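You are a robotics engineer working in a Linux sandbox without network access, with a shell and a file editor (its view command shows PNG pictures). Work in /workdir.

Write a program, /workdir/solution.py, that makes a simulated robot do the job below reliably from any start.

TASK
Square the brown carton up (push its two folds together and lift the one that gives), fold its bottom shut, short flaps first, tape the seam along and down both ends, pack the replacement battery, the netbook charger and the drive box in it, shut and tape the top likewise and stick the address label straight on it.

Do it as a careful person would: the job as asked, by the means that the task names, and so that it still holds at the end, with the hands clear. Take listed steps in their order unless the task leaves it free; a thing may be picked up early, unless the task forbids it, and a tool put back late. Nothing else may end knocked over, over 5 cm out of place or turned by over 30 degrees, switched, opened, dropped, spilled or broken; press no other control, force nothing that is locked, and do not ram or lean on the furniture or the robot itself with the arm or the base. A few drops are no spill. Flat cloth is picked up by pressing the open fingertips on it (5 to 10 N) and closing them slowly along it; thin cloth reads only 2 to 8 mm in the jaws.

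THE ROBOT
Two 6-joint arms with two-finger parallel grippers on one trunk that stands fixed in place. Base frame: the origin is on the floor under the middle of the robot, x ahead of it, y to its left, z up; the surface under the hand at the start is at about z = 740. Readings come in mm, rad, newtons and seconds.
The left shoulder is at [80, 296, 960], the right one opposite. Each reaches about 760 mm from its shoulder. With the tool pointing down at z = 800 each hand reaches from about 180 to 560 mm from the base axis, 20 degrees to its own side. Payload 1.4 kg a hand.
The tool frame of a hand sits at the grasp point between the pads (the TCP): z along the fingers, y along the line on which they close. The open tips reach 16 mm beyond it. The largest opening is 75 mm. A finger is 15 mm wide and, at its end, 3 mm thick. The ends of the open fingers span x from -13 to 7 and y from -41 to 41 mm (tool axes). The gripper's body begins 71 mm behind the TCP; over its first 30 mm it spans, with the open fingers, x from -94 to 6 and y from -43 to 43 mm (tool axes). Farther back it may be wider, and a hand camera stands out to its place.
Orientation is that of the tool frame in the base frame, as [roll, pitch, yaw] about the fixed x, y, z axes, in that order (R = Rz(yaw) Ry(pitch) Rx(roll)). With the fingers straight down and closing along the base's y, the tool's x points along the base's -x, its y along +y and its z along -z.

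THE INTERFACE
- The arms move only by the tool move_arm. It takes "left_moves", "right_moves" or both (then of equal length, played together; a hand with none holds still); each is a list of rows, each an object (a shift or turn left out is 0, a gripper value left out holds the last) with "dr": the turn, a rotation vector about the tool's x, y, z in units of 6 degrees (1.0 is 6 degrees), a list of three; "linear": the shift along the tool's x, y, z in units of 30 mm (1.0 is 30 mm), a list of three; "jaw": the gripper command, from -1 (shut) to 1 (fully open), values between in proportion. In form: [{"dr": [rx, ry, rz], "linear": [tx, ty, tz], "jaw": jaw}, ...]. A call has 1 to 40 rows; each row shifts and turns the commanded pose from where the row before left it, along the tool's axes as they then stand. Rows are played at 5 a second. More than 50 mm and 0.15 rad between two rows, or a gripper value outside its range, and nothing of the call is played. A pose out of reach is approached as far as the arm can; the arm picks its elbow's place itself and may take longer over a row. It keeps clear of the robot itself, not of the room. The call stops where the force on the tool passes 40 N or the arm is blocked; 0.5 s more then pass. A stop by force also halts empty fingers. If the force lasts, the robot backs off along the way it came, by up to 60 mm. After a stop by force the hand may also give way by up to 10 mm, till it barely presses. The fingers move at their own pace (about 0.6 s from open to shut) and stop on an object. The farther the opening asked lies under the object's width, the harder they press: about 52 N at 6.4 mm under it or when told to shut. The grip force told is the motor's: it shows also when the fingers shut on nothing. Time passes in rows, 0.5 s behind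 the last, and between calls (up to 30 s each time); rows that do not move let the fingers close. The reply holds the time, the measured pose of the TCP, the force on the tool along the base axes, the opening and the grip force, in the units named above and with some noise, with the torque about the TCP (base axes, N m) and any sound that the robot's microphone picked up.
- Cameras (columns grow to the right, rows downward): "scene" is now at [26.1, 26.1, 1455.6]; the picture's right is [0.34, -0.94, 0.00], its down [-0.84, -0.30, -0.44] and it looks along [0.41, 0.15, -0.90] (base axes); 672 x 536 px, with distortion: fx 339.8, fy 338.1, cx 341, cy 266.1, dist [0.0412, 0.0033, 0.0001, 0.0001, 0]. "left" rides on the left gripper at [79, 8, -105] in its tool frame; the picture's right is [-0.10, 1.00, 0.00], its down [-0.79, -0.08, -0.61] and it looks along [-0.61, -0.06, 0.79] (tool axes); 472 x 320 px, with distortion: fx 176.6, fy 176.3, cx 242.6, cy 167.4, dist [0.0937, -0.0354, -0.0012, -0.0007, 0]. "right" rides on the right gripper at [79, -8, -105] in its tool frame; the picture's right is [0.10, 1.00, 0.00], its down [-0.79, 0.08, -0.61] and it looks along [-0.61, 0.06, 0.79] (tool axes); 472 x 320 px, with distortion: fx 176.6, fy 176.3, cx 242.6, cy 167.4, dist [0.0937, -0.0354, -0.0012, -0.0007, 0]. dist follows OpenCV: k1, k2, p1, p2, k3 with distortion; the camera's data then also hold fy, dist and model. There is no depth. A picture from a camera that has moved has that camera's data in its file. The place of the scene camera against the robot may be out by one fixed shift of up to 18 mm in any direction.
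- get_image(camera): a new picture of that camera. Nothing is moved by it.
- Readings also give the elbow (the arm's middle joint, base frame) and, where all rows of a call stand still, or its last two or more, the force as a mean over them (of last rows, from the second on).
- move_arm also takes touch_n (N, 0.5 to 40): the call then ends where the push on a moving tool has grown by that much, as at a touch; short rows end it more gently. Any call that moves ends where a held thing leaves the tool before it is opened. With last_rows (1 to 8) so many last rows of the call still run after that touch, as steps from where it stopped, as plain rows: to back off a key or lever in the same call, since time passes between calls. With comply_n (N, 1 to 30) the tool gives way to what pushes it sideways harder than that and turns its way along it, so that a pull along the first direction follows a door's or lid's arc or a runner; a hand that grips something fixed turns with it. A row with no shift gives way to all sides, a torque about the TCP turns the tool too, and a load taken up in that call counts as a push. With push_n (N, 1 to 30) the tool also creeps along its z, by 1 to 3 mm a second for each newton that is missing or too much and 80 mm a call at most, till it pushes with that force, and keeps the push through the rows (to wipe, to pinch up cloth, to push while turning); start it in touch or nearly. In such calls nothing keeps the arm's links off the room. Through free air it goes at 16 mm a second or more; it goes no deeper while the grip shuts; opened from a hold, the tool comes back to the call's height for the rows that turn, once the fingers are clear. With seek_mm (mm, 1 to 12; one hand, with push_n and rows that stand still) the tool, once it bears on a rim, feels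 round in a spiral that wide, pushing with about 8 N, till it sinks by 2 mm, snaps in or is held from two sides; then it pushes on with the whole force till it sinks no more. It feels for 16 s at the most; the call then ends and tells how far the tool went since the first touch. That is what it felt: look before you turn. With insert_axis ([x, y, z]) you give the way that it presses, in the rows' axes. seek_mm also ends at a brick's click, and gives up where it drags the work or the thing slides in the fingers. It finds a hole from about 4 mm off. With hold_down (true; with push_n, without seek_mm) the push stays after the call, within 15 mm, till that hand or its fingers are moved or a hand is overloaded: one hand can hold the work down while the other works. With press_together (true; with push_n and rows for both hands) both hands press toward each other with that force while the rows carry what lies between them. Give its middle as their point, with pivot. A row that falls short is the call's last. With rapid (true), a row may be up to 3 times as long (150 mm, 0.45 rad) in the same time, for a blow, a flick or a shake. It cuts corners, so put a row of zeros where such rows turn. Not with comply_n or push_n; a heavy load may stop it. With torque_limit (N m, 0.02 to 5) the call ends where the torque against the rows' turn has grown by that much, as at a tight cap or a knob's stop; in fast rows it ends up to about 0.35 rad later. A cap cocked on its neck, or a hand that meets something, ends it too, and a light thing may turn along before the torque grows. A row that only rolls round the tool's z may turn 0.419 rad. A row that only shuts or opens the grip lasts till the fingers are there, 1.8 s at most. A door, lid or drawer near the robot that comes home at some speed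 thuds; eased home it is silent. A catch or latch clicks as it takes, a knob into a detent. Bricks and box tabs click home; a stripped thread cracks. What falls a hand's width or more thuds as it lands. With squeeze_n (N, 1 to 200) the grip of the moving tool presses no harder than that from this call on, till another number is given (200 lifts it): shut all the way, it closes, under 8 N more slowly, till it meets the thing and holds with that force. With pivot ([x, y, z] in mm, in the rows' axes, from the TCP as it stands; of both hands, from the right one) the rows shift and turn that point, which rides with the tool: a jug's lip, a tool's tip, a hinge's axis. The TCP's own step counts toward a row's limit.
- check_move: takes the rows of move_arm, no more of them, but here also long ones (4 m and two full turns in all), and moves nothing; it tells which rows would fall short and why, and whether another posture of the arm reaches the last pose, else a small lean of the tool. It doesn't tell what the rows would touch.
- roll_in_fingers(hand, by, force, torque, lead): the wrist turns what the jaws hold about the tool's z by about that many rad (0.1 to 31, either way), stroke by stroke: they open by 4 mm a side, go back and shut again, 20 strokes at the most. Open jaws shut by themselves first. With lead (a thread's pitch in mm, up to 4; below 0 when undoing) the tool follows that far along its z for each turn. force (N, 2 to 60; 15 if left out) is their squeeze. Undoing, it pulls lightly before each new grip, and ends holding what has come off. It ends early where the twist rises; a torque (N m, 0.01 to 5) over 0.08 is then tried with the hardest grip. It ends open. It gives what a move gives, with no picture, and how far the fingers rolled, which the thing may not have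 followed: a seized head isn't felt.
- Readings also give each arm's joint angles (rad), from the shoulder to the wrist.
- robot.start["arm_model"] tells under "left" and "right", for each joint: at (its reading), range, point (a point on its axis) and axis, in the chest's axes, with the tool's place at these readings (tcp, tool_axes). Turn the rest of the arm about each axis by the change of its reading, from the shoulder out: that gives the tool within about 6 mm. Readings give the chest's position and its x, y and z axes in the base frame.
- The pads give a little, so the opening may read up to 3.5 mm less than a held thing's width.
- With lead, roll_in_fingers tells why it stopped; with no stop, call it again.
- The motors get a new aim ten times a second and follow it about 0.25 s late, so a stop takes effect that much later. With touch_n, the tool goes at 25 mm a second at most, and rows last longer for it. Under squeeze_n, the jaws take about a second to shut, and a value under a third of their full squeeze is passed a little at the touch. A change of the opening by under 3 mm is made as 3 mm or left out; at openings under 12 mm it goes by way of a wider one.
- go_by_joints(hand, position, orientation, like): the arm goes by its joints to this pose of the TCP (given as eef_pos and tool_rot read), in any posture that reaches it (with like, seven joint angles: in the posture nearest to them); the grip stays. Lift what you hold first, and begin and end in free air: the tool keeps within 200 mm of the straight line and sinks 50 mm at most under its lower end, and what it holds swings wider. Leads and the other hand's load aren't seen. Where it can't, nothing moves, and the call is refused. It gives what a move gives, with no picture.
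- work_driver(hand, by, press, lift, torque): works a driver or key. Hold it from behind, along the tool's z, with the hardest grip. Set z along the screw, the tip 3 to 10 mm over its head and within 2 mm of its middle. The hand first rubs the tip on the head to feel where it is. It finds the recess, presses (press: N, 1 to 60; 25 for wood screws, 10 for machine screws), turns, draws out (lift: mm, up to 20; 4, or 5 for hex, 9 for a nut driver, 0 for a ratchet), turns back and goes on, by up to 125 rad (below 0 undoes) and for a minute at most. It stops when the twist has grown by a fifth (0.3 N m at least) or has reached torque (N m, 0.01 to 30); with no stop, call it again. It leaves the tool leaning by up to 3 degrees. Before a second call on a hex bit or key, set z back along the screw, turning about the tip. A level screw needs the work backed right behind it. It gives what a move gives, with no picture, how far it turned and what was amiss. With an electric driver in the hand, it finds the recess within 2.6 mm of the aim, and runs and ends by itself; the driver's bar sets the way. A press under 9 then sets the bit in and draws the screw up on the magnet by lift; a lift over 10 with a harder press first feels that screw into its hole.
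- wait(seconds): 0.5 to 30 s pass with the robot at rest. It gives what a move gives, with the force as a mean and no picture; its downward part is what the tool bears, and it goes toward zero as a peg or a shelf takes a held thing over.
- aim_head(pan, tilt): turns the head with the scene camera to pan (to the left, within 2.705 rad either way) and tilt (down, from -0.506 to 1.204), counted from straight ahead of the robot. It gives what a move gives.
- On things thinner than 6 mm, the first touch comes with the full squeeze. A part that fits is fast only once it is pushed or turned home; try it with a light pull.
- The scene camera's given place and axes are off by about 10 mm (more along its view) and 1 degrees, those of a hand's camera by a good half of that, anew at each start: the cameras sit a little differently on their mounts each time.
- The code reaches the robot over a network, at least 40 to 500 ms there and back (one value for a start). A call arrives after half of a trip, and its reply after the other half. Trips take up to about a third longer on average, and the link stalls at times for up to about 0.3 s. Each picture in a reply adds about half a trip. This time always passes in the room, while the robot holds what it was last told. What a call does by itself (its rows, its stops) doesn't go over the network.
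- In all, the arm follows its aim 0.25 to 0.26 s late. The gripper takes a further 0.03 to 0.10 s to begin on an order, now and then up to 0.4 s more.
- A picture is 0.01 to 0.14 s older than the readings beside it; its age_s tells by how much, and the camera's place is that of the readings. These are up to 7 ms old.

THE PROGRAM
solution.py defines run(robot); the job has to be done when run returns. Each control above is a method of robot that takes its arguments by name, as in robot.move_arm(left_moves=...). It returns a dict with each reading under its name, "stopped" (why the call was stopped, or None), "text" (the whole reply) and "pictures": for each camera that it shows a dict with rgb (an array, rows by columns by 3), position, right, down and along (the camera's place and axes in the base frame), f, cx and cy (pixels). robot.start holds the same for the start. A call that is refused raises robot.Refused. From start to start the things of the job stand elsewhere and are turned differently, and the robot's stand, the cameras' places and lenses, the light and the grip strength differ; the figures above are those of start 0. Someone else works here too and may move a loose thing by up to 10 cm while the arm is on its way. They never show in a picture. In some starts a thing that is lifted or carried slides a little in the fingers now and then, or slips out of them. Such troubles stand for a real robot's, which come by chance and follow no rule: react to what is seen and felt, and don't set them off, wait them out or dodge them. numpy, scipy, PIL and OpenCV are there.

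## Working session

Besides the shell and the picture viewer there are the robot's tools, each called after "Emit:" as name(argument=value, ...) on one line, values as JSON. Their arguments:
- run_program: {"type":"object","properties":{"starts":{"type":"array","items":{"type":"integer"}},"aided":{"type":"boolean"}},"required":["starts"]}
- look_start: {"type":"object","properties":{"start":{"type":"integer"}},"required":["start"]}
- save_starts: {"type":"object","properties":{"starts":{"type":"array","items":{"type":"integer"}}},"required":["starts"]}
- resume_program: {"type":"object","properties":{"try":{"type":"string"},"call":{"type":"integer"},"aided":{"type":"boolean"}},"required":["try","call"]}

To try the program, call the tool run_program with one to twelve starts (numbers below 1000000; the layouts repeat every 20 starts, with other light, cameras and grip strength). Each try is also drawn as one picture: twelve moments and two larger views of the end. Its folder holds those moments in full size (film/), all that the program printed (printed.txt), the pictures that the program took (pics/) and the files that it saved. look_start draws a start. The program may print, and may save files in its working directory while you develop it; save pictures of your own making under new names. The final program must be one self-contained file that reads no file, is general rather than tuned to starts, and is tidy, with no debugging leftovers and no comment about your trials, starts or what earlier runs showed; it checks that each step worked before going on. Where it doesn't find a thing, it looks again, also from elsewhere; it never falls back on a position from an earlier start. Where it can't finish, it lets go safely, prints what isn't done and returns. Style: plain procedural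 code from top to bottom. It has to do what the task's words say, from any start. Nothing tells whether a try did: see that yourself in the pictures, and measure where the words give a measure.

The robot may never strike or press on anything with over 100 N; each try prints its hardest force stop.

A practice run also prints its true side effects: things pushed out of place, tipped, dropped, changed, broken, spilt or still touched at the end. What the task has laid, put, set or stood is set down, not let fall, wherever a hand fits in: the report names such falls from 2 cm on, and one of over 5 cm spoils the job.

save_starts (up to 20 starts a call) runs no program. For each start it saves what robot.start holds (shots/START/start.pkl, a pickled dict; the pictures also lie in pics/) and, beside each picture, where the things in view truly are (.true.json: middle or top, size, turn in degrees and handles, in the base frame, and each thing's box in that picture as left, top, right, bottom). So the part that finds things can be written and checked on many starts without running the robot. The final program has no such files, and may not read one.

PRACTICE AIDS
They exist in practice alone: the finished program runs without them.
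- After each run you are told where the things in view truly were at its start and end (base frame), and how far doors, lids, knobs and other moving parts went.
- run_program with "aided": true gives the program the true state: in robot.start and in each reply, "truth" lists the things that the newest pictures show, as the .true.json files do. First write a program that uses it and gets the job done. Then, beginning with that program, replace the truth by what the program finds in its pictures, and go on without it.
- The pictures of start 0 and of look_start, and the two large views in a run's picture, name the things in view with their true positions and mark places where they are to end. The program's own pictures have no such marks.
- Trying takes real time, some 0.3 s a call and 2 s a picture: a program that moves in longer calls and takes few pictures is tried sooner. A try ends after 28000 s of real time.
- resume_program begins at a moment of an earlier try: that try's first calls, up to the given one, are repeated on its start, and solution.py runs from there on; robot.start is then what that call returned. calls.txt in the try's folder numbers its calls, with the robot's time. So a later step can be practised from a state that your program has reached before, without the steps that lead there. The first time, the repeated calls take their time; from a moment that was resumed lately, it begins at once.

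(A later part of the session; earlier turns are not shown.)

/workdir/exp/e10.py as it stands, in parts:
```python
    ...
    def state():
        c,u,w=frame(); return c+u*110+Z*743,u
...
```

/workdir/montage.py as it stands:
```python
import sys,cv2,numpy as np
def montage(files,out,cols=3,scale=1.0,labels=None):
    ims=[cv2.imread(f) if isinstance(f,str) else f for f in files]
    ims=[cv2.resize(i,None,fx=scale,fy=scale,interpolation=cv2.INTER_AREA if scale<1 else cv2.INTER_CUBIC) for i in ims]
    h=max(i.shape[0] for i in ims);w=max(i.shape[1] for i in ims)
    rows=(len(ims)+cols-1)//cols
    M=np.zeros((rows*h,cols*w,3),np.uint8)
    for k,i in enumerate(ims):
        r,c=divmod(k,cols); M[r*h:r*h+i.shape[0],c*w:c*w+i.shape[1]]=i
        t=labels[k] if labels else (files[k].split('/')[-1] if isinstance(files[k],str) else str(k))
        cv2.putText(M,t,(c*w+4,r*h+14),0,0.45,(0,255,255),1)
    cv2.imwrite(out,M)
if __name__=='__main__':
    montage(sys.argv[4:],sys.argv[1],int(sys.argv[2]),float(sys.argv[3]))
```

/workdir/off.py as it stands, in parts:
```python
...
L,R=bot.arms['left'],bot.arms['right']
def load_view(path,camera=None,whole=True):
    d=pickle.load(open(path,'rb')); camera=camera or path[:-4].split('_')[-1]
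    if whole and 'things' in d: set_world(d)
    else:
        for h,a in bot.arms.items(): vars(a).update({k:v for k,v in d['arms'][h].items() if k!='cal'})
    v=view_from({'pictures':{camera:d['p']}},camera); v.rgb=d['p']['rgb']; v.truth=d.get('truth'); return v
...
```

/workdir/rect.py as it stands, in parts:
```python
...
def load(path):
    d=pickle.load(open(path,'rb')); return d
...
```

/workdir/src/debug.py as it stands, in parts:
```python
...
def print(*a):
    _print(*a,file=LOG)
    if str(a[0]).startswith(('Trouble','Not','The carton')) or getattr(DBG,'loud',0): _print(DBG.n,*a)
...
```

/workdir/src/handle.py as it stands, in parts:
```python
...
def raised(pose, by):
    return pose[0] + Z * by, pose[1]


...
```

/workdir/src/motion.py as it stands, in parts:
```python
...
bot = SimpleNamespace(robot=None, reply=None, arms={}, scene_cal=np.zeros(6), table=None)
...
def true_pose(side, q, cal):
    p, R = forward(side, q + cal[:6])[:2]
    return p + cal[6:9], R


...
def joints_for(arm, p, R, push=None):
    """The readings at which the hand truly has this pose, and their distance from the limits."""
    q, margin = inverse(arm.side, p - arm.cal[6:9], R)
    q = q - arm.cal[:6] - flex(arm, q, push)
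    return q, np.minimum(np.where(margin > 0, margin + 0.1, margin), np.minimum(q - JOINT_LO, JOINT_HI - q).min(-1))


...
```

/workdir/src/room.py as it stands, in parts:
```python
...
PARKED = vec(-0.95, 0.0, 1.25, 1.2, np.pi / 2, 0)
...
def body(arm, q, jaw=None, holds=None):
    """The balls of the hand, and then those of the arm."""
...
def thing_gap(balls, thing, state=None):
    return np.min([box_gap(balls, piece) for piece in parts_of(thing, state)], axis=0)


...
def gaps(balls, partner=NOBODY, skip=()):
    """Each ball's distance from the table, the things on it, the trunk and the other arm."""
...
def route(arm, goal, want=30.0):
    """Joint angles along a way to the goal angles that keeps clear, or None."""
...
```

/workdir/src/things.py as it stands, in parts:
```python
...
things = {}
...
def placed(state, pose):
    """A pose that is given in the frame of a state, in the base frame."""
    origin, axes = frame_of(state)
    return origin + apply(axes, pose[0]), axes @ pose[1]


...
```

```bash
cd /workdir; cat src/fold.py src/tip.py
```

```text
# ---------------------------------------------------------------- folding the flaps
# In the frame of the standing carton, x runs along the seam. Flaps 0 and 1 are the short ones, 2 and 3 the long ones.

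SHANK = np.r_[2:6, 8:20]


def on_flap(rim, flap, angle):
    """Where the fingertips bear on a flap that is folded in by an angle."""
    hinge, inward, _ = hinges(rim)[flap]
    along, onward = flap_axes(inward, angle)
    return hinge + along * np.interp(angle, [0, 90, 135], [58, 50, 54] if flap < 2 else [56, 50, 50]) - onward * 4


def behind(rim, flap, angle, off=4):
    """Where the fingertips back the carton: low on a flap that still stands, else on the wall under it."""
    hinge, inward, _ = hinges(rim)[flap]
    return hinge - inward * off + (flap_axes(inward, angle)[0] * 16 if angle < 35 else -Z * 10)


def ranked_tools(arm, state, stages, best_way, R=tools((0, 15, 30, 45, 60, 72))):
    """Orientations for the fingers in the carton's frame, best first, their scores and the arm's balls.

    Each stage is the carton's parts and the place of the fingertips, which alone may touch it."""
    cost = 13 * size(R[:, :, 2] - unit(best_way))
    ease = np.full(len(R), 30.0)
    for parts, point in stages:
        R, cost, ease = (a[ease > 0] for a in (R, cost, ease))
        pose = placed(state, tip_pose(point, R))
        gap = thing_gap(body(arm, joints_for(arm, *pose)[0], 0), SimpleNamespace(model=parts, state=state))
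        ease = np.min([ease, ease_of(arm, pose, ("table",), NOBODY, 0, ITEMS + ("carton",)), 10 + 3 * gap[:, SHANK].min(1), gap[:, 20:].min(1)], axis=0)
    best = np.argsort(cost - ease)[:min(25, (ease > 0).sum())]
    poses = placed(state, tip_pose(np.array([point for _, point in stages]), R[best, None]))
    return R[best], (ease - cost)[best], body(arm, joints_for(arm, *poses)[0], 0)


def best_pair(left, right):
    """The score and the orientations of the best pair out of two rankings, with the arms clear of each other."""
    if not len(left[0]) or not len(right[0]):
        return -99, None
    gap = ball_gap(left[2][:, None], right[2])
    gap[..., :12] += 12
    score = (left[1][:, None] + right[1] + np.minimum(left[1][:, None], right[1])) / 3 + np.minimum(gap.min((2, 3)) - 45, 0)
    i, k = np.unravel_index(score.argmax(), score.shape)
    return score[i, k], (left[0][i], right[0][k])


def flaps_by_hand(state, flaps):
    """Two opposite flaps, the left hand's first."""
    return sorted(flaps, key=lambda flap: -(frame_of(state)[1] @ hinges(0)[flap][0])[1])


def square_on(flap):
    """Orientations in which both open fingers meet a short flap alike."""
    inward = hinges(0)[flap][1]
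    return np.array([tool_axes(inward * lean - Z, inward * camera_side) for lean in (0.6, 0.85) for camera_side in (1, -1)])


def folding_ease(states, rim):
    """How well the hands reach the short flaps square on, for each of the carton's states."""
    states = np.c_[states[:, :2], states[:, 2] % 180]
    return np.min([np.max([least_ease(arm, states, [tip_pose(on_flap(rim, flap, angle), R) for angle in (-20, 45, 148)], 40)
                           for R in square_on(flap)], axis=0) for arm, flap in zip(bot.arms.values(), (1, 0))], axis=0)


def short_flap_tools(state):
    """Until its bottom is taped the carton shears away from any push that is not square on."""
    rankings = []
    for arm, flap in zip(bot.arms.values(), flaps_by_hand(state, (0, 1))):
        stages = [(standing([state[3], max(a, 0), max(a, 0), 0, 0, 0]), on_flap(state[3], flap, a)) for a in (90, -20, 0, 45, 135)]
        rankings.append(ranked_tools(arm, state, stages, hinges(0)[flap][1] * 0.6 - Z, square_on(flap)))
    return best_pair(*rankings)


def long_flap_tools(state):
    rankings = []
    for arm, flap in zip(bot.arms.values(), flaps_by_hand(state, (2, 3))):
        fold = [(standing([state[3], 90, 90, max(a, 0) * (flap == 2), max(a, 0) * (flap == 3), 0]), on_flap(state[3], flap, a)) for a in (-20, 0, 90)]
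        anvil = [(standing([state[3], 90, 90, 0, 0, 0]), behind(state[3], flap, angle)) for angle in (50, 50, 0)]
        rankings.append(ranked_tools(arm, state, fold + anvil if arm.side == "left" else anvil + fold, hinges(0)[flap][1] - Z * 0.8))
    return best_pair(*rankings)


def folding_place(rim):
    """A place on the way from the work place to the robot's middle where the short flaps can be folded."""
    states = states_between(bot.work, vec(370, np.clip(bot.work[1], -60, 60), 90), 16)
    clear = room_for(states, balls_of([part(Z * 40, (113, 73, 40), CARD)]))[0]
    return states[np.argmax([min(short_flap_tools(np.r_[state, rim])[0], gap, 16) - k / 3 for k, (state, gap) in enumerate(zip(states, clear))])]


def drag(goal):
    """Pinch an upright long flap and slide the standing carton to a goal."""
    carton = things["carton"]
    side, camera_side, lean, shift = grid_of((1, -1), (1, -1), range(-40, 41, 10), (-60, 0, 60)).T
    for _ in range(6):
        inset = 48 * np.sin(np.radians(carton.state[np.where(side > 0, 7, 6)]))
        grips = np.c_[shift, side * (71.5 - inset), 0 * side + carton.state[3] + 48], turn(Y, lean) @ tool_axes(-Z, X * camera_side[:, None])
        goal = facing(carton.state, goal)
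        if apart(carton.state, goal) < 12:
            return
        states, options = states_between(carton.state, goal, 16), []
        for arm in bot.arms.values():
            ease = ease_of(arm, placed(states[:, None], raised(grips, 42)), (), NOBODY, 36, ITEMS + ("carton",))
            ease[0] = np.min([ease_of(arm, placed(carton.state, raised(grips, z)), ("carton",), NOBODY, 36) for z in (0, 55)], axis=0)
            ease = np.minimum.accumulate(ease)
            score = (ease > 3).sum(0) * 10 + ease[-1].clip(0, 12) - np.abs(lean) / 20 - np.abs(shift) / 30
            options.append((score.max(), arm, score.argmax(), states[(ease[:, score.argmax()] > 3).sum() - 1]))
        score, arm, k, end = max(options, key=lambda option: option[0])
        print('drag',carton.state[:3],end,arm.side,side[k],camera_side[k],lean[k],shift[k],round(score),len(states))
        if score < 15:
            break
        grip = grips[0][k], grips[1][k]
        clear(swept(carton.state, end, (113, 73, 30)))
        park(other(arm))
        arm.jaw = 36
        reach(arm, placed(carton.state, raised(grip, 55)))
        if not still_there("carton"):
            continue
        go(arm, *placed(carton.state, grip), step=8)
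        settle(arm)
        set_jaw(arm, 0, squeeze_n=30)
        if 0.5 < arm.width < 8:
            follow((arm, [placed(state, raised(grip, 2)) for state in states_between(carton.state, end)]))
            settle(arm)
            carton.state[:3] = end
        cshow('dragged',DBG.aid); brief(arm)
        set_jaw(arm, 36)
        go(arm, *raised(arm.goal, 55), step=10)
        locate("carton")
    raise Trouble("the carton could not be slid to its place")


def tip_path(state, R, points):
    return [placed(state, tip_pose(point, R)) for point in points]


def flap_move(arm, state, flap, R, last, angle):
    """The move that takes a flap on from one angle to the next, with the push that it is felt to need."""
    inward = frame_of(state)[1] @ hinges(0)[flap][1]
    before, after = np.interp([last, angle], *(([0, 45], [0, 5.6]) if flap < 2 else ([0, 18, 30], [0, 8.5, 7.5])))
    push = turn(np.cross(Z, inward), angle - last) @ (0.75 * felt(arm) + 0.25 * before * flap_axes(inward, last)[1])
    along, onward = flap_axes(inward, angle)
    push = push + (after - before) * onward - along * (push @ along) / 2
    return arm, tip_path(state, R, [on_flap(state[3], flap, a) for a in np.linspace(last, angle, 4)[1:]]), push * min(1, 14 / size(push))


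def lag(arm):
    return size(pose_of(arm)[0] - arm.goal[0])


def come_to_flaps(choose, flaps, jaw):
    """Bring the fingers before two opposite flaps. Tells the arm, its flap and its orientation for each."""
    carton = things["carton"]
    for _ in range(4):
        score, pair = choose(carton.state)
        if score < 4 or flaps != (0, 1):
            drag(folding_place(carton.state[3]) if flaps == (0, 1) else bot.work)
            score, pair = choose(carton.state)
        print('tools',round(score),*[x for R in pair for x in ((R[:,2]*10).round(),(R[:,0]*10).round())])
        hands = list(zip(bot.arms.values(), flaps_by_hand(carton.state, flaps), pair))
        for arm, flap, R in hands:
            arm.jaw = jaw
            travel(arm, placed(carton.state, tip_pose(on_flap(carton.state[3], flap, -28), R)))
        settle(*bot.arms.values())
        if still_there("carton"):
            return hands
    raise Trouble("the carton does not stay in its place")


def leave_flaps(hands):
    follow(*[(arm, line(arm.goal, raised(backed(arm.goal, 55), 25))) for arm, _, _ in hands], learn=False)


def fold_short_flaps():
    """Fold both short flaps far in at once, or down on what is packed, so that they spring back to level."""
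    hands = come_to_flaps(short_flap_tools, (0, 1), 40)
    state = things["carton"].state

    def sweep(angles):
        follow(*[(arm, tip_path(state, R, [on_flap(state[3], flap, a) for a in angles(flap)]), np.zeros(3)) for arm, flap, R in hands],
               learn=False, rest=0)

    sweep(lambda flap: np.linspace(-22, 0, 5))
    reached, going = np.zeros(2), hands
    angles = list(range(0, 141, 10)) + [148, 148]
    for last, angle in zip(angles, angles[1:]):
        if not going or follow(*[flap_move(arm, state, flap, R, last, angle) for arm, flap, R in going], learn=False):
            break
        for arm, flap, _ in going:
            reached[flap] = angle - max(lag(arm) - 4, 0)
        if angle in (140,148): cshow('sh%d'%angle,DBG.aid); print('    ',reached,*[x for a,_,_ in hands for x in (felt(a),(pose_of(a)[0]-a.goal[0]).round())])
        going = [hand for hand in going if lag(hand[0]) < (25 if angle < 125 else 11)]
        if len(going) < 2 and angle < 125:
            break
    call("wait", seconds=1)
    state[4:6] = np.clip(0.654 * (reached - 11), 0, 90)
    sweep(lambda flap: np.linspace(reached[flap] - 8, max(reached[flap] - 90, -20), 9))
    leave_flaps(hands)
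    cshow('off',DBG.aid)
    return min(reached) > 128


def crease(hand, backer, far):
    """Fold a long flap to an angle, with the other hand behind the carton."""
    (arm, flap, R), (anvil, opposite, anvil_R), state = hand, backer, things["carton"].state
    angles = [a for a in (0, 5, 10, 15, 21, 27, 34, 44, 55, 65, 75, 85, 92, 92) if min(state[4 + flap], 40) - 6 < a <= far]
    before, at = tip_path(state, R, [on_flap(state[3], flap, angles[0] + a) for a in (-25, 0)])
    slope = np.tan(np.radians(state[4 + opposite] + 8)) if state[4 + opposite] < 35 else 0.1
    near, backing = tip_path(state, anvil_R, [behind(state[3], opposite, state[4 + opposite], off) for off in (20, 4)])
    inward = frame_of(state)[1] @ hinges(0)[flap][1]
    follow((arm, line(arm.goal, before, 10)), (anvil, line(anvil.goal, near, 10)))
    settle(arm, anvil)
    follow((arm, line(before, at, 6)), (anvil, line(near, backing, 6)))
    for last, angle in zip(angles, angles[1:]):
        move = flap_move(arm, state, flap, R, last, angle)
        went = not follow(move, (anvil, [backing], -(inward + Z * slope) * max(move[2] @ inward, 0)), learn=False) and lag(arm) < 24
        if angle in(15,34,55): cshow('lg%d'%angle,DBG.aid); print('    ',*[x for a in (arm,anvil) for x in (felt(a),(pose_of(a)[0]-a.goal[0]).round())])
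        if not went:
            break
    if went and far > 90:
        call("wait", seconds=2)
    state[4 + flap] = went * np.interp(far, [34, 92], [16, 53])
    path = tip_path(state, R, [on_flap(state[3], flap, a) for a in np.linspace(angle, state[4 + flap] - 20, 7)[1:]])
    follow((arm, path, np.zeros(3)), (anvil, [backing] * 4 + line(backing, near, 8), np.zeros(3)), learn=False)
    cshow('off',DBG.aid)


def fold_long_flaps():
    """Crease the long flaps so that they stay half shut.

    A push on a stiff flap tips the empty carton unless it is backed as high up, so there the first flap is only broken
    until the second is done. A flap that catches on the edge of a short one is free once the other has pressed that down."""
    first, second = sorted(come_to_flaps(long_flap_tools, (2, 3), 0), key=lambda hand: hand[1])
    state = things["carton"].state
    for hand, backer, far in ((first, second, 34 if state[3] > 120 else 92), (second, first, 92), (first, second, 92)):
        if state[4 + hand[1]] < far * 0.45:
            crease(hand, backer, far)
    leave_flaps((first, second))
    return min(state[6:8]) > 41

# ---------------------------------------------------------------- tipping the carton on its side
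# It tips toward +y of its frame. One hand pushes high up; the other first blocks its foot and then lets it down its fingers.


def tipped(angle, y, z):
    """A point of the carton, measured from the edge on which it turns, when it has tipped by an angle."""
    return Y * HALF[1] + turn(-X, angle) @ vec(0, y, z)


def pushing(angle):
    return tipped(angle, -2 * HALF[1] - 3, 142)


def catching(angle):
    return tipped(angle, np.interp(angle, [0, 18, 24, 36, 50], [6, 6, 11, 22, 4]), np.interp(angle, [18, 34, 50], [24, 120, 134]))


def tipped_carton(angle):
    return [part(tipped(angle, -HALF[1], 82), (113, 73, 82), CARD, axes=turn(-X, angle))]


def tipping_arms(state):
    """The arm that pushes and the one that catches."""
    return list(bot.arms.values())[::-1 if frame_of(state)[1][1, 1] > 0 else 1]


def tipping_tools(state):
    pusher, catcher = tipping_arms(state)
    pushes = [(tipped_carton(angle), pushing(angle)) for angle in (0, 18, 42, 42, 42)]
    catches = [(tipped_carton(angle), point) for angle, point in (
        (0, catching(0)), (18, catching(18)), (40, catching(50)), (0, catching(85)), (0, catching(85) + Y * 55))]
    return best_pair(ranked_tools(pusher, state, pushes, Y - Z), ranked_tools(catcher, state, catches, -Y - Z * 0.7, tools((45, 52, 60), 15)))


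def tipping_space():
    return balls_of([part((0, 82, 30), (113, 155, 30), CARD), part((0, 290, 15), (45, 55, 15), CARD)], 40)


def on_its_side(state):
    return state[..., :3] + frame_of(state)[1][..., 1] * (HALF[1] + FLAP + HALF[2])


def tipping_place(now):
    """A state near the carton's from which it can be tipped, and then taken by its flap."""
    states = now[:3] + np.vstack([grid_of(range(-160, 41, 20), range(-180, 181, 20), np.arange(-30, 31, 10) + half) for half in (0, 180)])
    cost = apart(states, facing(states, now)) / 25 + 4 * (apart(states, facing(states, now)) > 1)
    clear, in_way = room_for(states, tipping_space())
    ease = np.min([clear - 8, room_for((states + facing(states, now)) / 2, balls_of([part(Z * 30, (113, 73, 30), CARD)], 60))[0],
                   on_table(placed_balls(states, balls_of([part(Y * 82, (113, 155, 1), CARD)], 400))).min(1) - 8], axis=0)
    states, cost, ease, in_way = (a[ease > 0] for a in (states, cost, ease, in_way))
    fork = [least_ease(arm, on_its_side(states), fork_poses(side, 94)[::3], 58) for arm in bot.arms.values() for side in (1, -1)]
    score = np.minimum(np.minimum(ease, np.max(fork, axis=0) - 5), 15) - cost - 1.5 * in_way
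    best = np.argsort(-score)[:14]
    k=best[np.argmax([score[k] + min(tipping_tools(states[k])[0], 14) for k in best])]; print('tipping',states[k],'score %.0f way %d tools %.0f'%(score[k],in_way[k],tipping_tools(states[k])[0]))
    return states[best[np.argmax([score[k] + min(tipping_tools(states[k])[0], 14) for k in best])]]


def tip_over():
    """Slide the upturned carton to where there is room, and lay it on its side."""
    carton = things["carton"]
    for trial in range(5):
        state = tipping_place(carton.state)
        goal = facing(carton.state, state)
        if apart(goal, carton.state) > 1 and trial < 3:
            clear(np.vstack([swept(carton.state, goal, (113, 73, 30)), placed_balls(state, tipping_space())]))
            trailing = 25 * unit(carton.state[:2] - goal[:2] + 1e-6) @ frame_of(goal)[1][:2, :2]
            slide("carton", goal, [vec(*trailing, 164)], 75, 4)
            continue
        state = facing(state, carton.state)
        clear(placed_balls(state, tipping_space()))
        hands = list(zip(tipping_arms(state), tipping_tools(state)[1], (pushing, catching)))
        for (arm, R, point), off in zip(hands, (-22, 22)):
            arm.jaw = 0
            reach(arm, placed(state, tip_pose(point(0) + Y * off, R)))
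        if still_there("carton"):
            break
    else:
        raise Trouble("the carton does not stay in its place")
    (pusher, pusher_R, _), (catcher, catcher_R, _) = hands
    checkpoint('t'); print([(R[:,2].round(1),R[:,0].round(1)) for _,R,_ in hands])
    go(catcher, *tip_path(state, catcher_R, [catching(0)])[0], step=6)
    go(pusher, *tip_path(state, pusher_R, [pushing(0) - Y * 5])[0], step=6)
    settle(pusher, catcher)
    for a, b in ((0, 18), (18, 34), (34, 43)):
        angles = np.arange(a, b, 1.5) + 1.5
        follow((pusher, tip_path(state, pusher_R, map(pushing, angles))),
               (catcher, tip_path(state, catcher_R, map(catching, np.interp(angles, [0, 30, 40], [0, 30, 50])))), learn=False)
        cshow('tip%d'%b,DBG.aid); brief(pusher); brief(catcher)
    follow((catcher, tip_path(state, catcher_R, map(catching, np.arange(52, 86, 2.5)))), learn=False)
    cshow('low',DBG.aid); brief(catcher)
    follow((catcher, tip_path(state, catcher_R, [catching(85) * vec(1, 1, 0) + vec(0, y, 6) for y in range(4, 61, 4)])), learn=False)
    cshow('out',DBG.aid); brief(catcher)
    new_thing("carton", *on_its_side(state), 94, 0, 0, 0, 0, 0, model=lying)
    follow(*[(arm, line(arm.goal, raised(backed(arm.goal, 30), 30))) for arm in (pusher, catcher)])
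    locate("carton")
```

```bash
cd /workdir; cat > tr.py <<'E'
import pickle,sys,glob
run,a,b=sys.argv[1],int(sys.argv[2]),int(sys.argv[3]); names=sys.argv[4:] or ['brown carton']
for f in sorted(glob.glob(f'runs/{run}/v*.pkl'),key=lambda f:int(f.split('/v')[-1].split('_')[0])):
    n=int(f.split('/v')[-1].split('_')[0])
    if a<=n<=b:
        d=pickle.load(open(f,'rb')); print(f.split('/')[-1][:-4],[(t['name'][-7:],t['centre'],t.get('yaw'),t.get('tilt')) for t in d['truth'] or [] if t['name'] in names or t['name'].split()[-1] in names])
E
python tr.py 081_start29 560 640; sed -n 592,625p runs/081_start29/calls.txt | tr '\n' ';'
```

```text
v563_scene [(' carton', [391.0, 12.0, 856.0], -17.0, 90)]
v569_right [(' carton', [391.0, 12.0, 856.0], -17.0, 90)]
v580_right [(' carton', [391.0, 12.0, 856.0], -17.0, 90)]
v591_right [(' carton', [391.0, 12.0, 856.0], -17.0, 90)]
v596_scene [(' carton', [391.0, 12.0, 856.0], -17.0, 90)]
v601_right [(' carton', [391.0, 12.0, 856.0], -17.0, 90)]
v613_scene [(' carton', [384.0, -9.0, 856.0], -6.0, 90)]
v616_scene [(' carton', [384.0, -9.0, 856.0], -6.0, 90)]
v628_right [(' carton', [407.0, -46.0, 856.0], 1.0, 90)]
v630_left [(' carton', [407.0, -46.0, 856.0], 1.0, 90)]
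v632_scene [(' carton', [407.0, -46.0, 856.0], 1.0, 90)]
592 1217.7 s get_image;593 1219.3 s move_arm;594 1223.7 s move_arm;595 1224.9 s wait;596 1225.2 s get_image;597 1231.3 s move_arm;598 1232.7 s move_arm;599 1234.0 s move_arm;600 1235.3 s wait;601 1235.6 s get_image;602 1237.6 s move_arm;603 1239.8 s move_arm;604 1241.2 s move_arm;605 1242.7 s move_arm;606 1245.5 s move_arm;607 1253.4 s move_arm;608 1259.1 s move_arm;609 1266.0 s move_arm;610 1267.3 s move_arm;611 1268.7 s move_arm;612 1270.0 s wait;613 1270.2 s get_image;614 1278.4 s move_arm;615 1279.7 s wait;616 1280.0 s get_image;617 1296.3 s move_arm;618 1303.2 s move_arm;619 1305.6 s move_arm;620 1308.3 s move_arm;621 1310.9 s move_arm;622 1311.2 s get_image;623 1313.3 s move_arm;624 1315.3 s move_arm;625 1317.3 s move_arm;
```

```bash
cd /workdir; export OMP_NUM_THREADS=1 OPENBLAS_NUM_THREADS=1; cat runs/081_start29/printed.txt | tail -5; ls runs/081_start29/film; cat > t51.py <<'E'
from off import *
v=load_view('runs/081_start29/v613_scene.pkl'); goal=L.goal; print(things['carton'].state, L.q, R.q)
things['carton'].state[:]=[420.9,79.4,162.8,161.,92.1,81.6,50.,49.,1.8]
print('R gaps',gaps(body(R,R.q)).min(), 'L',gaps(body(L,L.q)).min())
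L.goal=true_pose('left',PARKED,L.cal); L.q=PARKED
qs=route(L,joints_for(L,*goal)[0]); print(len(qs),thing_gap(body(L,qs),things['carton']).min(1).round(),thing_gap(body(L,qs),things['carton']).argmin(1))
gr=R.goal; v=load_view('runs/081_start29/v601_right.pkl'); q0=R.q.copy(); h=pickle.load(open('runs/081_start29/v613_scene.pkl','rb'))['arms']['right']
R.holds=h['holds']; R.goal=raised(placed(things['gun'].state,bot.grip),40); del things['gun']; R.jaw=0
qs=route(R,joints_for(R,*gr)[0]); print(len(qs),thing_gap(body(R,qs),things['carton']).min(1).round(),thing_gap(body(R,qs),things['carton']).argmin(1))
E
python t51.py
```

```text
660 Trouble: the tape gun ran off its way
689 Trouble: the right arm finds no free way
714 Trouble: the right arm finds no free way
727 Not done 7 tape the bottom
00_0s.png
01_336s.png
02_620s.png
03_773s.png
04_900s.png
05_969s.png
06_1080s.png
07_1104s.png
08_1151s.png
09_1225s.png
10_1324s.png
11_1554s.png
[420.9  79.4 162.8 161.   92.1  81.6  50.   49.    1.8] [ 0.6 -0.   1.9  0.8  1.7  0.3] [ 0.5  0.4  1.4 -0.1  0.8 -0.4]
R gaps 32.32257402601366 L 15.598216162370946
29 [307. 306. 306. 305. 304. 303. 302. 301. 300. 299. 287. 271. 254. 237. 220. 198. 175. 152. 131. 109.  89.  70.  53.  39.  31.  29.  22.  17.  15.] [30 30 30 30 30 30 30 30 30 30 19 19 19 19 19  6  6  6  6  6  6  6  6  6  6  6  6  6  6]
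30 [358. 362. 365. 368. 370. 356. 338. 316. 282. 248. 213. 176. 143. 116.  95.  80.  69.  60.  55.  53.  55.  67.  81.  95. 106.  90.  66.  44.  34.  30.] [ 77  77  77  77  77  77  77 191 191 190 156 155 155 155 155 155 149 149 149 149 149 149 150 151 151 151 151 150 146 146]
```

```bash
cd /workdir; cat > jumps.py <<'E'
import pickle,sys,glob,numpy as np
for run in sys.argv[1:]:
    last={}
    for f in sorted(glob.glob(f'runs/{run}/v*.pkl'),key=lambda f:int(f.split('/v')[-1].split('_')[0])):
        d=pickle.load(open(f,'rb')); n=f.split('/')[-1][:-4]
        for t in d['truth'] or []:
            k=t['name']
            if 'flap' in k or 'wall' in k or 'inside' in k: continue
            c=np.r_[t['centre'],t.get('yaw') or 0]
            if k in last and np.abs(c-last[k][1]).max()>5: print(run[-2:],last[k][0],n,k[-7:],last[k][1].astype(int),c.astype(int))
            last[k]=n,c
E
python jumps.py 081_start22 081_start37
```

```text
22 v075_left v082_left battery [327 268 749 -34] [323 314 788 -11]
22 v082_left v089_left battery [323 314 788 -11] [322 314 749 -11]
22 v093_left v101_left ive box [487 159 751 113] [499 287 794  89]
22 v101_left v109_left ive box [499 287 794  89] [494 288 751  90]
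22 v114_left v121_left charger [259 147 754 160] [252 212 794  91]
22 v121_left v132_left charger [252 212 794  91] [248 215 754  92]
22 v114_left v217_scene  carton [312 -74 742 -90] [306  -3 856 -74]
22 v227_scene v256_scene  carton [306  -3 856 -74] [308 -13 856 -73]
22 v264_scene v278_scene  carton [308 -13 856 -73] [417 -14 856 -20]
22 v285_scene v348_scene  carton [417 -14 856 -20] [406 -15 856 -22]
22 v353_right v364_right ape gun [ 432 -443  769   -7] [ 432 -449  813   33]
22 v364_right v374_right ape gun [ 432 -449  813   33] [ 427 -455  769   33]
22 v383_right v397_scene ape gun [ 427 -455  769   33] [ 591   -6 1085  -14]
22 v397_scene v407_right ape gun [ 591   -6 1085  -14] [ 585   -7 1078  -17]
22 v411_scene v457_right  carton [406 -14 856 -22] [421 -35 856 -14]
22 v411_scene v457_right ape gun [ 585   -7 1078  -17] [ 424 -452  808   32]
22 v457_right v466_right ape gun [ 424 -452  808   32] [ 430 -459  769   33]
22 v479_scene v490_scene  carton [421 -35 856 -14] [390  48 856 -21]
22 v497_scene v518_scene  carton [390  48 856 -21] [369  -4 742 -22]
22 v528_scene v555_scene  carton [369  -4 742 -22] [311  94 787  74]
22 v562_left v569_scene battery [322 314 749 -11] [317 314 795 -10]
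22 v569_scene v575_left battery [317 314 795 -10] [388  78 950  73]
22 v575_left v605_right  carton [311  94 787  74] [318  85 787  77]
22 v575_left v605_right battery [388  78 950  73] [434  59 756  77]
22 v605_right v613_scene charger [248 215 754  92] [248 214 797  92]
22 v613_scene v617_right charger [248 214 797  92] [380  99 954  78]
22 v617_right v640_left  carton [318  85 787  77] [313  99 787  73]
22 v617_right v640_left battery [434  59 756  77] [427  65 756  73]
22 v617_right v640_left charger [380  99 954  78] [389 136 761  76]
22 v640_left v646_scene ive box [494 288 751  90] [489 287 797  90]
22 v646_scene v650_left ive box [489 287 797  90] [361  60 941  72]
22 v650_left v671_scene ive box [361  60 941  72] [350  40 758  74]
22 v717_scene v729_scene  carton [313  97 787  73] [412 -13 787 160]
22 v717_scene v729_scene battery [427  63 756  73] [453  99 756 160]
22 v717_scene v729_scene charger [389 134 761  76] [380  65 761 163]
22 v717_scene v729_scene ive box [350  40 758  74] [472  21 758 160]
22 v819_right v832_scene ape gun [ 430 -459  769   33] [ 589   -2 1022  -13]
22 v832_scene v841_right ape gun [ 589   -2 1022  -13] [ 583    2 1008  -15]
22 v845_scene v894_right ape gun [ 583    2 1008  -15] [ 427 -461  808   32]
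22 v894_right v902_right ape gun [ 427 -461  808   32] [ 428 -462  769   33]
22 v913_right v924_right ape gun [ 428 -462  769   33] [ 445 -443  811   -8]
22 v924_right v932_right ape gun [ 445 -443  811   -8] [ 442 -442  769   -7]
22 v955_right v969_scene s label [ 514 -215  815  -71] [ 448   32  913 -109]
22 v969_scene v1018_scene s label [ 448   32  913 -109] [ 434   37  835 -110]
37 v070_left v077_left battery [327 221 749 169] [ 331  264  790 -169]
37 v077_left v084_left battery [ 331  264  790 -169] [ 327  264  749 -169]
37 v089_left v100_left ive box [537 171 751 152] [572 286 793 175]
37 v100_left v110_left ive box [572 286 793 175] [571 287 751 175]
37 v117_right v124_right charger [ 532 -115  754  102] [250 145 792  79]
37 v124_right v135_right charger [250 145 792  79] [244 118 754  79]
37 v140_scene v222_scene  carton [370 -80 742 -90] [350 -64 856 -89]
37 v233_scene v262_scene  carton [350 -64 856 -89] [349 -72 856 -87]
37 v268_scene v286_scene  carton [349 -72 856 -87] [ 408 -125  856  -25]
37 v292_scene v355_scene  carton [ 408 -125  856  -25] [ 401 -128  856  -22]
37 v362_right v373_right ape gun [ 414 -456  769   10] [ 394 -462  809   30]
37 v373_right v383_right ape gun [ 394 -462  809   30] [ 386 -469  769   30]
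37 v391_right v403_scene ape gun [ 386 -469  769   30] [ 585 -130 1085  -17]
37 v403_scene v412_right ape gun [ 585 -130 1085  -17] [ 583 -127 1078  -21]
37 v416_scene v467_right  carton [ 400 -129  856  -23] [ 410 -143  856  -17]
37 v416_scene v467_right ape gun [ 583 -127 1079  -20] [ 390 -461  810   30]
37 v467_right v476_right ape gun [ 390 -461  810   30] [ 388 -470  769   32]
37 v488_scene v499_scene  carton [ 410 -143  856  -17] [ 371 -165  856  -16]
37 v504_scene v522_scene  carton [ 371 -165  856  -16] [426  19 885 -10]
37 v532_scene v558_scene  carton [426  19 885 -10] [471 -12 787 -74]
37 v567_scene v585_scene  carton [471 -12 787 -74] [ 460  -23  787 -112]
37 v589_left v595_scene battery [ 327  264  749 -169] [ 319  263  797 -168]
37 v595_scene v602_left battery [ 319  263  797 -168] [ 402   -1  952 -113]
37 v602_left v636_left  carton [ 460  -23  787 -112] [ 471  -26  787 -109]
37 v602_left v636_left battery [ 402   -1  952 -113] [ 446  -22  756 -109]
37 v636_left v644_scene charger [244 118 754  79] [244 121 796  80]
37 v647_left v657_left charger [248 118 797  80] [242 118 754  81]
37 v666_left v672_scene charger [242 118 754  81] [238 121 791  82]
37 v672_scene v680_left charger [238 121 791  82] [ 404   22  942 -112]
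37 v680_left v706_left  carton [ 471  -26  787 -109] [ 468  -33  787 -108]
37 v680_left v706_left battery [ 446  -22  756 -109] [ 443  -29  756 -108]
37 v680_left v706_left charger [ 404   22  942 -112] [ 407   43  761 -108]
37 v706_left v713_scene ive box [571 287 751 175] [569 290 795 174]
37 v713_scene v719_left ive box [569 290 795 174] [380 -35 939  71]
37 v719_left v743_scene ive box [380 -35 939  71] [365 -53 758  73]
37 v787_scene v804_scene  carton [ 468  -33  787 -108] [467  28 787 -14]
37 v787_scene v804_scene battery [ 443  -29  756 -108] [465   2 756 -14]
37 v787_scene v804_scene ive box [365 -53 758  73] [494 -73 758 167]
37 v810_scene v822_scene  carton [467  28 787 -14] [470  13 787 -26]
37 v810_scene v822_scene battery [465   2 756 -14] [462 -12 756 -25]
37 v810_scene v822_scene ive box [494 -73 758 167] [476 -91 758 155]
37 v831_scene v887_scene ive box [476 -91 758 155] [470 -92 758 152]
37 v892_right v906_scene ape gun [ 388 -470  769   32] [ 584 -126 1014  -25]
37 v918_scene v964_right ape gun [ 581 -127 1014  -24] [ 392 -471  812   31]
37 v964_right v972_right ape gun [ 392 -471  812   31] [ 392 -468  769   35]
37 v985_right v996_right ape gun [ 392 -468  769   35] [ 430 -455  817    8]
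37 v996_right v1004_right ape gun [ 430 -455  817    8] [ 419 -455  769   10]
37 v1015_right v1025_scene s label [ 600 -240  815  -90] [ 450  -83  916 -117]
37 v1025_scene v1075_scene s label [ 450  -83  916 -117] [ 433  -75  835 -117]
```

```bash
cd /workdir; cat src/pack.py; awk '/===== 9/,0' runs/081_start31/log.txt | cut -c1-200 | head -70
```

```text
# ---------------------------------------------------------------- packing
# All three items lie on the carton's floor, where the short flaps can be folded down over them.

SLOTS = {"battery": vec(0, 32), "charger": vec(58, -13), "drive box": vec(-50, -18)}
FLOOR = 7.5


def within(frame, pose):
    return frame[0] + apply(frame[1], pose[0]), frame[1] @ pose[1]


def laying(name, slot):
    """Ways to lay an item in a slot of the carton, leaning away from the wall: the grips, the item's poses, the hand's clearance and their costs."""
    half = MODELS[name][0][2]
    grips = item_grips(name, range(-30, 31, 6), range(-21, 22, 7) if name == "battery" else range(-27, 28, 9))
    k, about_turn, lean = grid_of(range(len(grips[0])), (0, 180), (15,) if name == "battery" else range(0, 26, 5)).astype(int).T
    grips = picked(grips, k)
    laid = np.r_[slot, FLOOR] + Z * half[1] * np.sin(np.radians(lean))[:, None], turn(X, lean * np.sign(slot[1])) @ turn(Z, about_turn)
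    balls = balls_at(within(laid, grips), hand_balls(2 * half[1] + 8)[SHANK])
    gap = ((vec(110, 70) - np.abs(balls[..., :2])).min(-1) - balls[..., 3] + 7 * (SHANK < 12)).min(1)
    cost = np.abs(grips[0][:, 0] + 8 * grips[1][:, 0, 2]) / 20 + lean / 20
    keep = gap > 4
    return picked(grips, keep), picked(laid, keep), gap[keep], cost[keep]


def entering(arm, state, name, laid, grip):
    """The hand high over the carton, where it leans to its shoulder to reach, then inside it over the slot, then at the slot."""
    outward = unit((state[..., :3] - vec(80, 296 if arm.side == "left" else -296, 0)) * vec(1, 1, 0))
    origin, axes = placed(state, (laid[0] * vec(0.5, 0.5, 0), laid[1]))
    axes = turn(np.cross(outward, Z), 18.0) @ axes
    over = origin + Z * (182 + np.abs(axes[..., 2, :]) @ (MODELS[name][0][2] * vec(1, 1, 0)))[..., None], axes
    inside = laid[0] * vec(1, 0.7, 1) + Z * 60, laid[1]
    return [within(pose, grip) for pose in (over, placed(state, inside), placed(state, laid))]


def packing_score(arm, states, name, way):
    """How well each way does for each state of the carton. The wrist too must pass between the flaps."""
    grips, laid, gap, cost = way
    poses = entering(arm, states[:, None], name, laid, grips)
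    ease = np.min([ease_of(arm, pose, (), NOBODY, 60, ITEMS + ("carton",)) for pose in poses], axis=0)
    wrist = body(arm, joints_for(arm, *poses[-1])[0], holds=())[..., 20:24, :]
    origin, axes = frame_of(states[:, None])
    wrist[..., :3] = (wrist[..., :3] - origin[..., None, :]) @ axes
    inside = (vec(110, 70) - np.abs(wrist[..., :2])).min(-1)
    wrist_gap = (corner_gap(inside, wrist[..., 2] - 164) - wrist[..., 3]).min(-1) + 6
    return np.minimum(np.minimum(ease + 4, 14), np.minimum(gap, wrist_gap)) - cost


def packing_plan(states):
    """For each state of the carton, how well the left hand can pack it, and how the slots are then mirrored."""
    mirrors = grid_of((1, -1), (1, -1))
    scores = np.array([np.min([packing_score(bot.arms["left"], states, name, laying(name, slot * mirror)).max(1) for name, slot in SLOTS.items()], axis=0)
                       for mirror in mirrors])
    return scores.max(0), mirrors[scores.argmax(0)]


def packing_place():
    """Where the upright carton can be packed and its short flaps folded."""
    states = grid_of(range(320, 401, 20), range(0, 121, 20), np.arange(30, 83, 7.5))
    footprint = balls_of([part(Z * 40, (113, 73, 40), CARD)])
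    clear, in_way = room_for(states, footprint)
    ease = np.min([3 * packing_plan(states + shift)[0] for shift in (vec(0, 5, -3), vec(5, -5, 3))] + [
        folding_ease(states, 94), clear - 15, on_table(placed_balls(states, footprint)).min(1)], axis=0)
    return states[np.argmax(np.minimum(ease, 15) - 2 * in_way - apart(states, facing(states, bot.work)) / 40)]


def packing_grips(state):
    """For each item, the grips by which the left hand can best pack it."""
    mirror, grips = packing_plan(state[None])[1][0], {}
    for name, slot in SLOTS.items():
        way = laying(name, slot * mirror)
        grips[name] = picked(way[0], np.argsort(-packing_score(bot.arms["left"], state[None], name, way)[0])[:10])
    return grips


def snug(arm, pose, way):
    """Push the battery that the hand has just laid against the wall, with shut fingers that swing about the wrist."""
    wrist = pose[0] + pose[1] @ vec(-44, 0, -167)
    start, end = [(wrist + swing @ (pose[0] - wrist) + Z * 3, swing @ pose[1]) for swing in turn(np.cross(Z, way), vec(15, 2.5))]
    set_jaw(arm, 0)
    go(arm, *raised(start, 30), step=6)
    settle(arm); brief(arm,'s0')
    go(arm, *start, step=6, learn=False); brief(arm,'s1')
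    press(arm, line(start, end, 4) + [end] * 2, way * 2); brief(arm,'s2')
    press(arm, line(end, raised(start, 25), 6), np.zeros(3))


def pack_item(name, slot):
    """Put an item in its slot. Tells whether it is there."""
    carton, way = things["carton"], laying(name, slot)
    scores = {side: packing_score(arm, carton.state[None, :3], name, way)[0] for side, arm in bot.arms.items()}
    reachable = {side: scores[side] + np.minimum(grip_ease(arm, name, things[name].state[None], way[0])[0] - 6, 0) * 2 for side, arm in bot.arms.items()}
    arm = bot.arms[max(SIDES, key=lambda side: reachable[side].max())]
    print('pack',name,slot,arm.side,[v.max().round() for v in (*scores.values(),*reachable.values())])
    enough = min(scores["left"].max() - 1.5, 6)
    if reachable[arm.side].max() < enough:
        move_item(name, swept(carton.state, carton.state, (130, 100, 30)), picked(way[0], scores["left"] > enough))
        return False
    grip, laid = (picked(poses, reachable[arm.side].argmax()) for poses in way[:2])
    park(other(arm))
    if not take_item(arm, name, grip):
        return False
    go(arm, *raised(arm.goal, 45), step=10)
    locate("carton")
    reach(arm, entering(arm, carton.state[:3], name, laid, grip)[0])
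    grip = grip_seen(arm, name, grip, (arm.side,))
    above, inside, end = entering(arm, carton.state[:3], name, laid, grip)
    go(arm, *above, step=8)
    go(arm, *inside, step=9)
    settle(arm)
    axes = frame_of(carton.state)[1]
    for _ in range(3):
        go(arm, *raised(end, 26), step=6)
        settle(arm)
        go(arm, *raised(end, 2), step=6, learn=False)
        brief(arm); nearest(arm)
        if lag(arm) < 9:
            break
        end = end[0] + 4 * axes[:, :2] @ np.sign(slot), end[1]
    set_down(arm, end, 2 * MODELS[name][0][2][1] + 11)
    go(arm, *backed(end, 34), step=5, learn=False)
    settle(arm, within=4)
    if name == "battery":
        snug(arm, end, axes[:, 1] * np.sign(slot[1]))
    go(arm, *inside, step=8)
    go(arm, *above, step=12)
    laidshow(arm,name)
    return True


def pack():
    carton = things["carton"]
    if packing_plan(carton.state[None, :3])[0][0] < 4:
        drag(packing_place())
    mirror = packing_plan(carton.state[None, :3])[1][0]
    for name, slot in SLOTS.items():
        if name in things and not any(pack_item(name, slot * mirror) for _ in range(5)):
            raise Trouble("the %s could not be packed" % name)
===== 9 stand it upright t 1446.7
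landing 13.373022590133193 right -1 [450.  20. 285.]
move charger -7 left [575.  96. 149.] [ 300. -305.  104.] 45.0
   fit charger left 0.54 0.52 0.54 [572.6  97.1 149.8]
take charger left 39.7
   in hand charger ('left',) [1.] [-0.2 -0.1  3.5 -0.1  4.9  0. ]
   fit charger left 0.39 0.46 0.27 [ 309.8 -332.1  103.2]
#729  charger true [312.0, -316.0, 754.0] -77.0 0 mine [ 309.8 -332.1  103.2]
  [740] STOP stopped in row 6 (right hand): the held thing left the tool; the commanded pose is now the measured one
   jaw 32 30.1 flap in tool [-4.  6.  6.] err [-0.  6.  5.] ftf:-9 lw:87
   jaw 0 2.5 flap in tool [-5. -1.  9.] err [-3. -4. -6.] lw:87
#745 shut c [450.   0. 822.] -8.0 n [ -9 -64  76] lw:87
2.5
#753 hang c [422.   8. 842.] -75.0 n [-30  -7  95] ftf:-5 lw:87
#755 touch c [426.  12. 808.] -75.0 n [-31  -8  95] ftf:-4 lw:87
    r p [461.9  24.8 920.4] err [1.8 2.1 0.1] [ 0.6 -0.5  0.3] felt [-0.5 -0.8  0.4] F [ 6.  4. -1.] w 2.5
   jaw 42 41.9 flap in tool [ 6. -9.  5.] err [ 3. -2.  4.] ftf:-4 lw:87
#758 down c [437.  15. 786.] -73.0 n [-31  -8  95] ftf:-4 lw:87
    r p [524.2  36.7 876.3] err [ 3.4 -2.3  4.2] [-0.  -0.7  0.2] felt [ 0.2  0.6 -1. ] F [-11.  -8.  -1.] w 41.9
#764 done c [454.  18. 787.] -73.0 n [  0   0 100] ftf:-4 lw:87
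== checkpoint 10 call 764
===== 10 pack it t 1605.0
   fit carton scene 0.63 0.63 0.62 [445.8  22.8 287.4  94.   -0.4   0.4   4.4  -4.7  -1.2]
drag [445.8  22.8 287.4] [400.  80. 255.] left -1.0 -1.0 -10.0 0.0 92 8
move battery -33 left [344. 194.  51.] [ 300. -155.   96.] 15.0
take battery left 45.9
   in hand battery ('left',) [0.9] [ 4.5  0.1 -0.1  0.   0.4  0.1]
   fit battery left 0.50 0.44 0.49 [ 301.3 -157.    95.4]
#789  battery true [309.0, -154.0, 749.0] -84.0 0 mine [ 301.3 -157.    95.4]
#804 dragged c [406.  73. 792.] -105.0 n [  2   0 100] ftf:-4 lw:87
    l p [334.1  98.6 884.7] err [-0.4  1.   0.7] [-0.2  0.3  0.2] felt [-0. -0.  0.] F [-0. -2. -4.] w 2.8
pack battery [-0. 32.] right [np.float64(7.0), np.float64(-55.0), np.float64(-172.0), np.float64(-55.0)]
move battery -28 right [ 301. -157.   95.] [ 350. -180.  118.] 0.0
take battery right 45.9
   in hand battery ('right',) [1.] [-1.4  0.1  2.6 -0.  -0.4 -0.3]
#830  battery true [359.0, -182.0, 749.0] -62.0 0 mine [ 349.7 -179.9  118. ]
pack battery [-0. 32.] right [np.float64(7.0), np.float64(-55.0), np.float64(-252.0), np.float64(-55.0)]
move battery -27 right [ 350. -180.  118.] [ 350. -180.  118.] 0.0
take battery right 45.9
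   in hand battery ('right',) [1.] [-0.3  0.1  2.3 -0.1 -0.4  0.2]
#850  battery true [357.0, -184.0, 749.0] -62.0 0 mine [ 347.3 -181.2  117.8]
pack battery [-0. 32.] right [np.float64(7.0), np.float64(-55.0), np.float64(-252.0), np.float64(-55.0)]
move battery -27 right [ 347. -181.  118.] [ 350. -180.  118.] 0.0
take battery right 45.9
   in hand battery ('right',) [1.] [ 1.1  0.1  2.2 -0.1 -0.4 -0.1]
#870  battery true [356.0, -185.0, 749.0] -62.0 0 mine [ 347.  -182.4  117.8]
pack battery [-0. 32.] right [np.float64(7.0), np.float64(-55.0), np.float64(-253.0), np.float64(-55.0)]
move battery -27 right [ 347. -182.  118.] [ 350. -180.  118.] 0.0
take battery right 45.9
   in hand battery ('right',) [1.] [ 0.2  0.1  2.1 -0.  -0.5 -0. ]
#893  battery true [357.0, -184.0, 749.0] -62.0 0 mine [ 347.2 -181.3  117.8]
pack battery [-0. 32.] right [np.float64(7.0), np.float64(-55.0), np.float64(-252.0), np.float64(-55.0)]
move battery -27 right [ 347. -181.  118.] [ 350. -180.  118.] 0.0
take battery right 45.9
   in hand battery ('right',) [1.] [-0.4  0.1  2.2 -0.  -0.4  0. ]
#913  battery true [358.0, -184.0, 749.0] -62.0 0 mine [ 348.4 -181.1  117.8]
Trouble: the battery could not be packed
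   fit drive box scene 0.55 [576.3 218.7 141.5]
pack battery [-0. 32.] right [np.float64(7.0), np.float64(-55.0), np.float64(-252.0), np.float64(-55.0)]
move battery -27 right [ 348. -181.  118.] [ 350. -180.  118.] 0.0
take battery right 45.9
   in hand battery ('right',) [1.] [ 0.2  0.1  1.5 -0.  -0.4 -0. ]
#937  battery true [358.0, -183.0, 749.0] -62.0 0 mine [ 348.8 -181.7  117.8]
pack battery [-0. 32.] right [np.float64(7.0), np.float64(-55.0), np.float64(-254.0), np.float64(-55.0)]
move battery -27 right [ 349. -182.  118.] [ 350. -180.  118.] 0.0
take battery right 45.9
   in hand battery ('right',) [1.] [ 0.2  0.2  1.3 -0.1 -0.4  0.1]
#955  battery true [358.0, -184.0, 749.0] -62.0 0 mine [ 348.5 -181.4  117.7]
pack battery [-0. 32.] right [np.float64(7.0), np.float64(-55.0), np.float64(-253.0), np.float64(-55.0)]
move battery -27 right [ 349. -181.  118.] [ 350. -180.  118.] 0.0
```

```bash
cd /workdir; export OMP_NUM_THREADS=1 OPENBLAS_NUM_THREADS=1; awk '/===== 0/,/===== 9/' runs/081_start31/log.txt | grep "^move\|^=====\|^work\|^tipping\|^landing\|^drag\|^Trouble\|^fetch" | cut -c1-150; sed -n 2p runs/081_start31/log.txt | cut -c1-60; ls runs/081_start31 | grep "v8[0-3].*scene.png"; cat lay.py | head -40
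```

```text
===== 0 plan the work t 153.4
work 4 [425. -60. 150.] [-57.3  21.4   6. ] 127.83917916110613 12.665982313501416
tipping [ 425. -140.  360.] score 7 way 0 tools 28
===== 1 make room t 170.9
move battery -3 left [398. 267.  96.] [350. 195.  51.] 0.0
move drive box 9 left [542. 191. 164.] [575. 220. 141.] 15.0
move charger -1 left [449.  58. 149.] [575.  95. 149.] 30.0
===== 2 square the carton up t 334.8
Trouble: the carton does not open
===== 3 stand it bottom up t 681.4
landing 13.163478298010189 right 1 [410. -60. -90.]
===== 4 fold the bottom's short flaps t 743.0
===== 5 fold the bottom's long flaps t 799.1
drag [403.2 -50.  -87.3] [425. -60. -30.] left -1.0 -1.0 -30.0 0.0 90 8
drag [454.1 -57.9 -27.3] [425. -60. -30.] right -1.0 -1.0 -20.0 0.0 51 4
===== 6 lay the tape gun ready t 1003.6
===== 7 tape the bottom t 1068.5
===== 8 tip the carton over t 1292.5
tipping [ 422.7 -170.7  356.8] score 7 way 0 tools 28
tipping [ 438.2 -167.7  362. ] score 10 way 0 tools 28
tipping [ 434.1 -170.   354.6] score 15 way 0 tools 28
===== 9 stand it upright t 1446.7
(np.float64(280.0), np.float64(270.0)) {'leaflet': array([80
v809_scene.png
import json,glob,pickle,numpy as np,cv2
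def things(s):
    T={}
    for f in sorted(glob.glob(f'shots/{s}/pics/*.true.json')):
        for t in json.load(open(f))['things']: T[t['name']]=t
    return T
def rect(c,sx,sy,yaw):
    a=np.radians(yaw); u=np.array([np.cos(a),np.sin(a)]); v=np.array([-u[1],u[0]])
    return np.array([c[:2]+i*u*sx/2+j*v*sy/2 for i,j in((1,1),(1,-1),(-1,-1),(-1,1))])
def shapes(s):
    T=things(s); S={}
    for n,t in T.items():
        if 'size' not in t or 'centre' not in t: continue
        c=np.array(t['centre']); a=np.radians(t['yaw']); u=np.array([np.cos(a),np.sin(a),0])
        if n=='brown carton': S[n]=rect(c+u*70,360,233,t['yaw'])
        else: S[n]=rect(c,t['size'][0],t['size'][1],t['yaw'])
    return T,S
if __name__=='__main__':
    k=.22; tiles=[]
    for s in range(20):
        T,S=shapes(s); im=np.full((int(800*k),int(1250*k),3),255,np.uint8)
        px=lambda p:np.int32(np.round(np.c_[(550-p[:,1])*k,(850-p[:,0])*k]))
        for x in range(100,900,100): cv2.polylines(im,[px(np.array([[x,550],[x,-700]]))],0,(230,230,230))
        for y in range(-600,600,100): cv2.polylines(im,[px(np.array([[0,y],[900,y]]))],0,(230,230,230) if y else (170,170,170))
        for n,p in S.items():
            col={'brown carton':(30,100,160),'red tape gun':(0,0,255),'drive box':(255,0,0),'label feeder':(0,140,0),'address label':(0,200,0)}.get(n,(0,0,0) if n in('replacement battery','netbook charger') else (200,0,200))
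            cv2.polylines(im,[px(p)],1,col,1)
        cv2.putText(im,str(s),(2,12),0,.45,(0,0,0)); im[-1]=im[:,-1]=0; tiles.append(im)
    cv2.imwrite('tmp/m.png',np.vstack([np.hstack(tiles[i:i+5]) for i in range(0,20,5)]))
```

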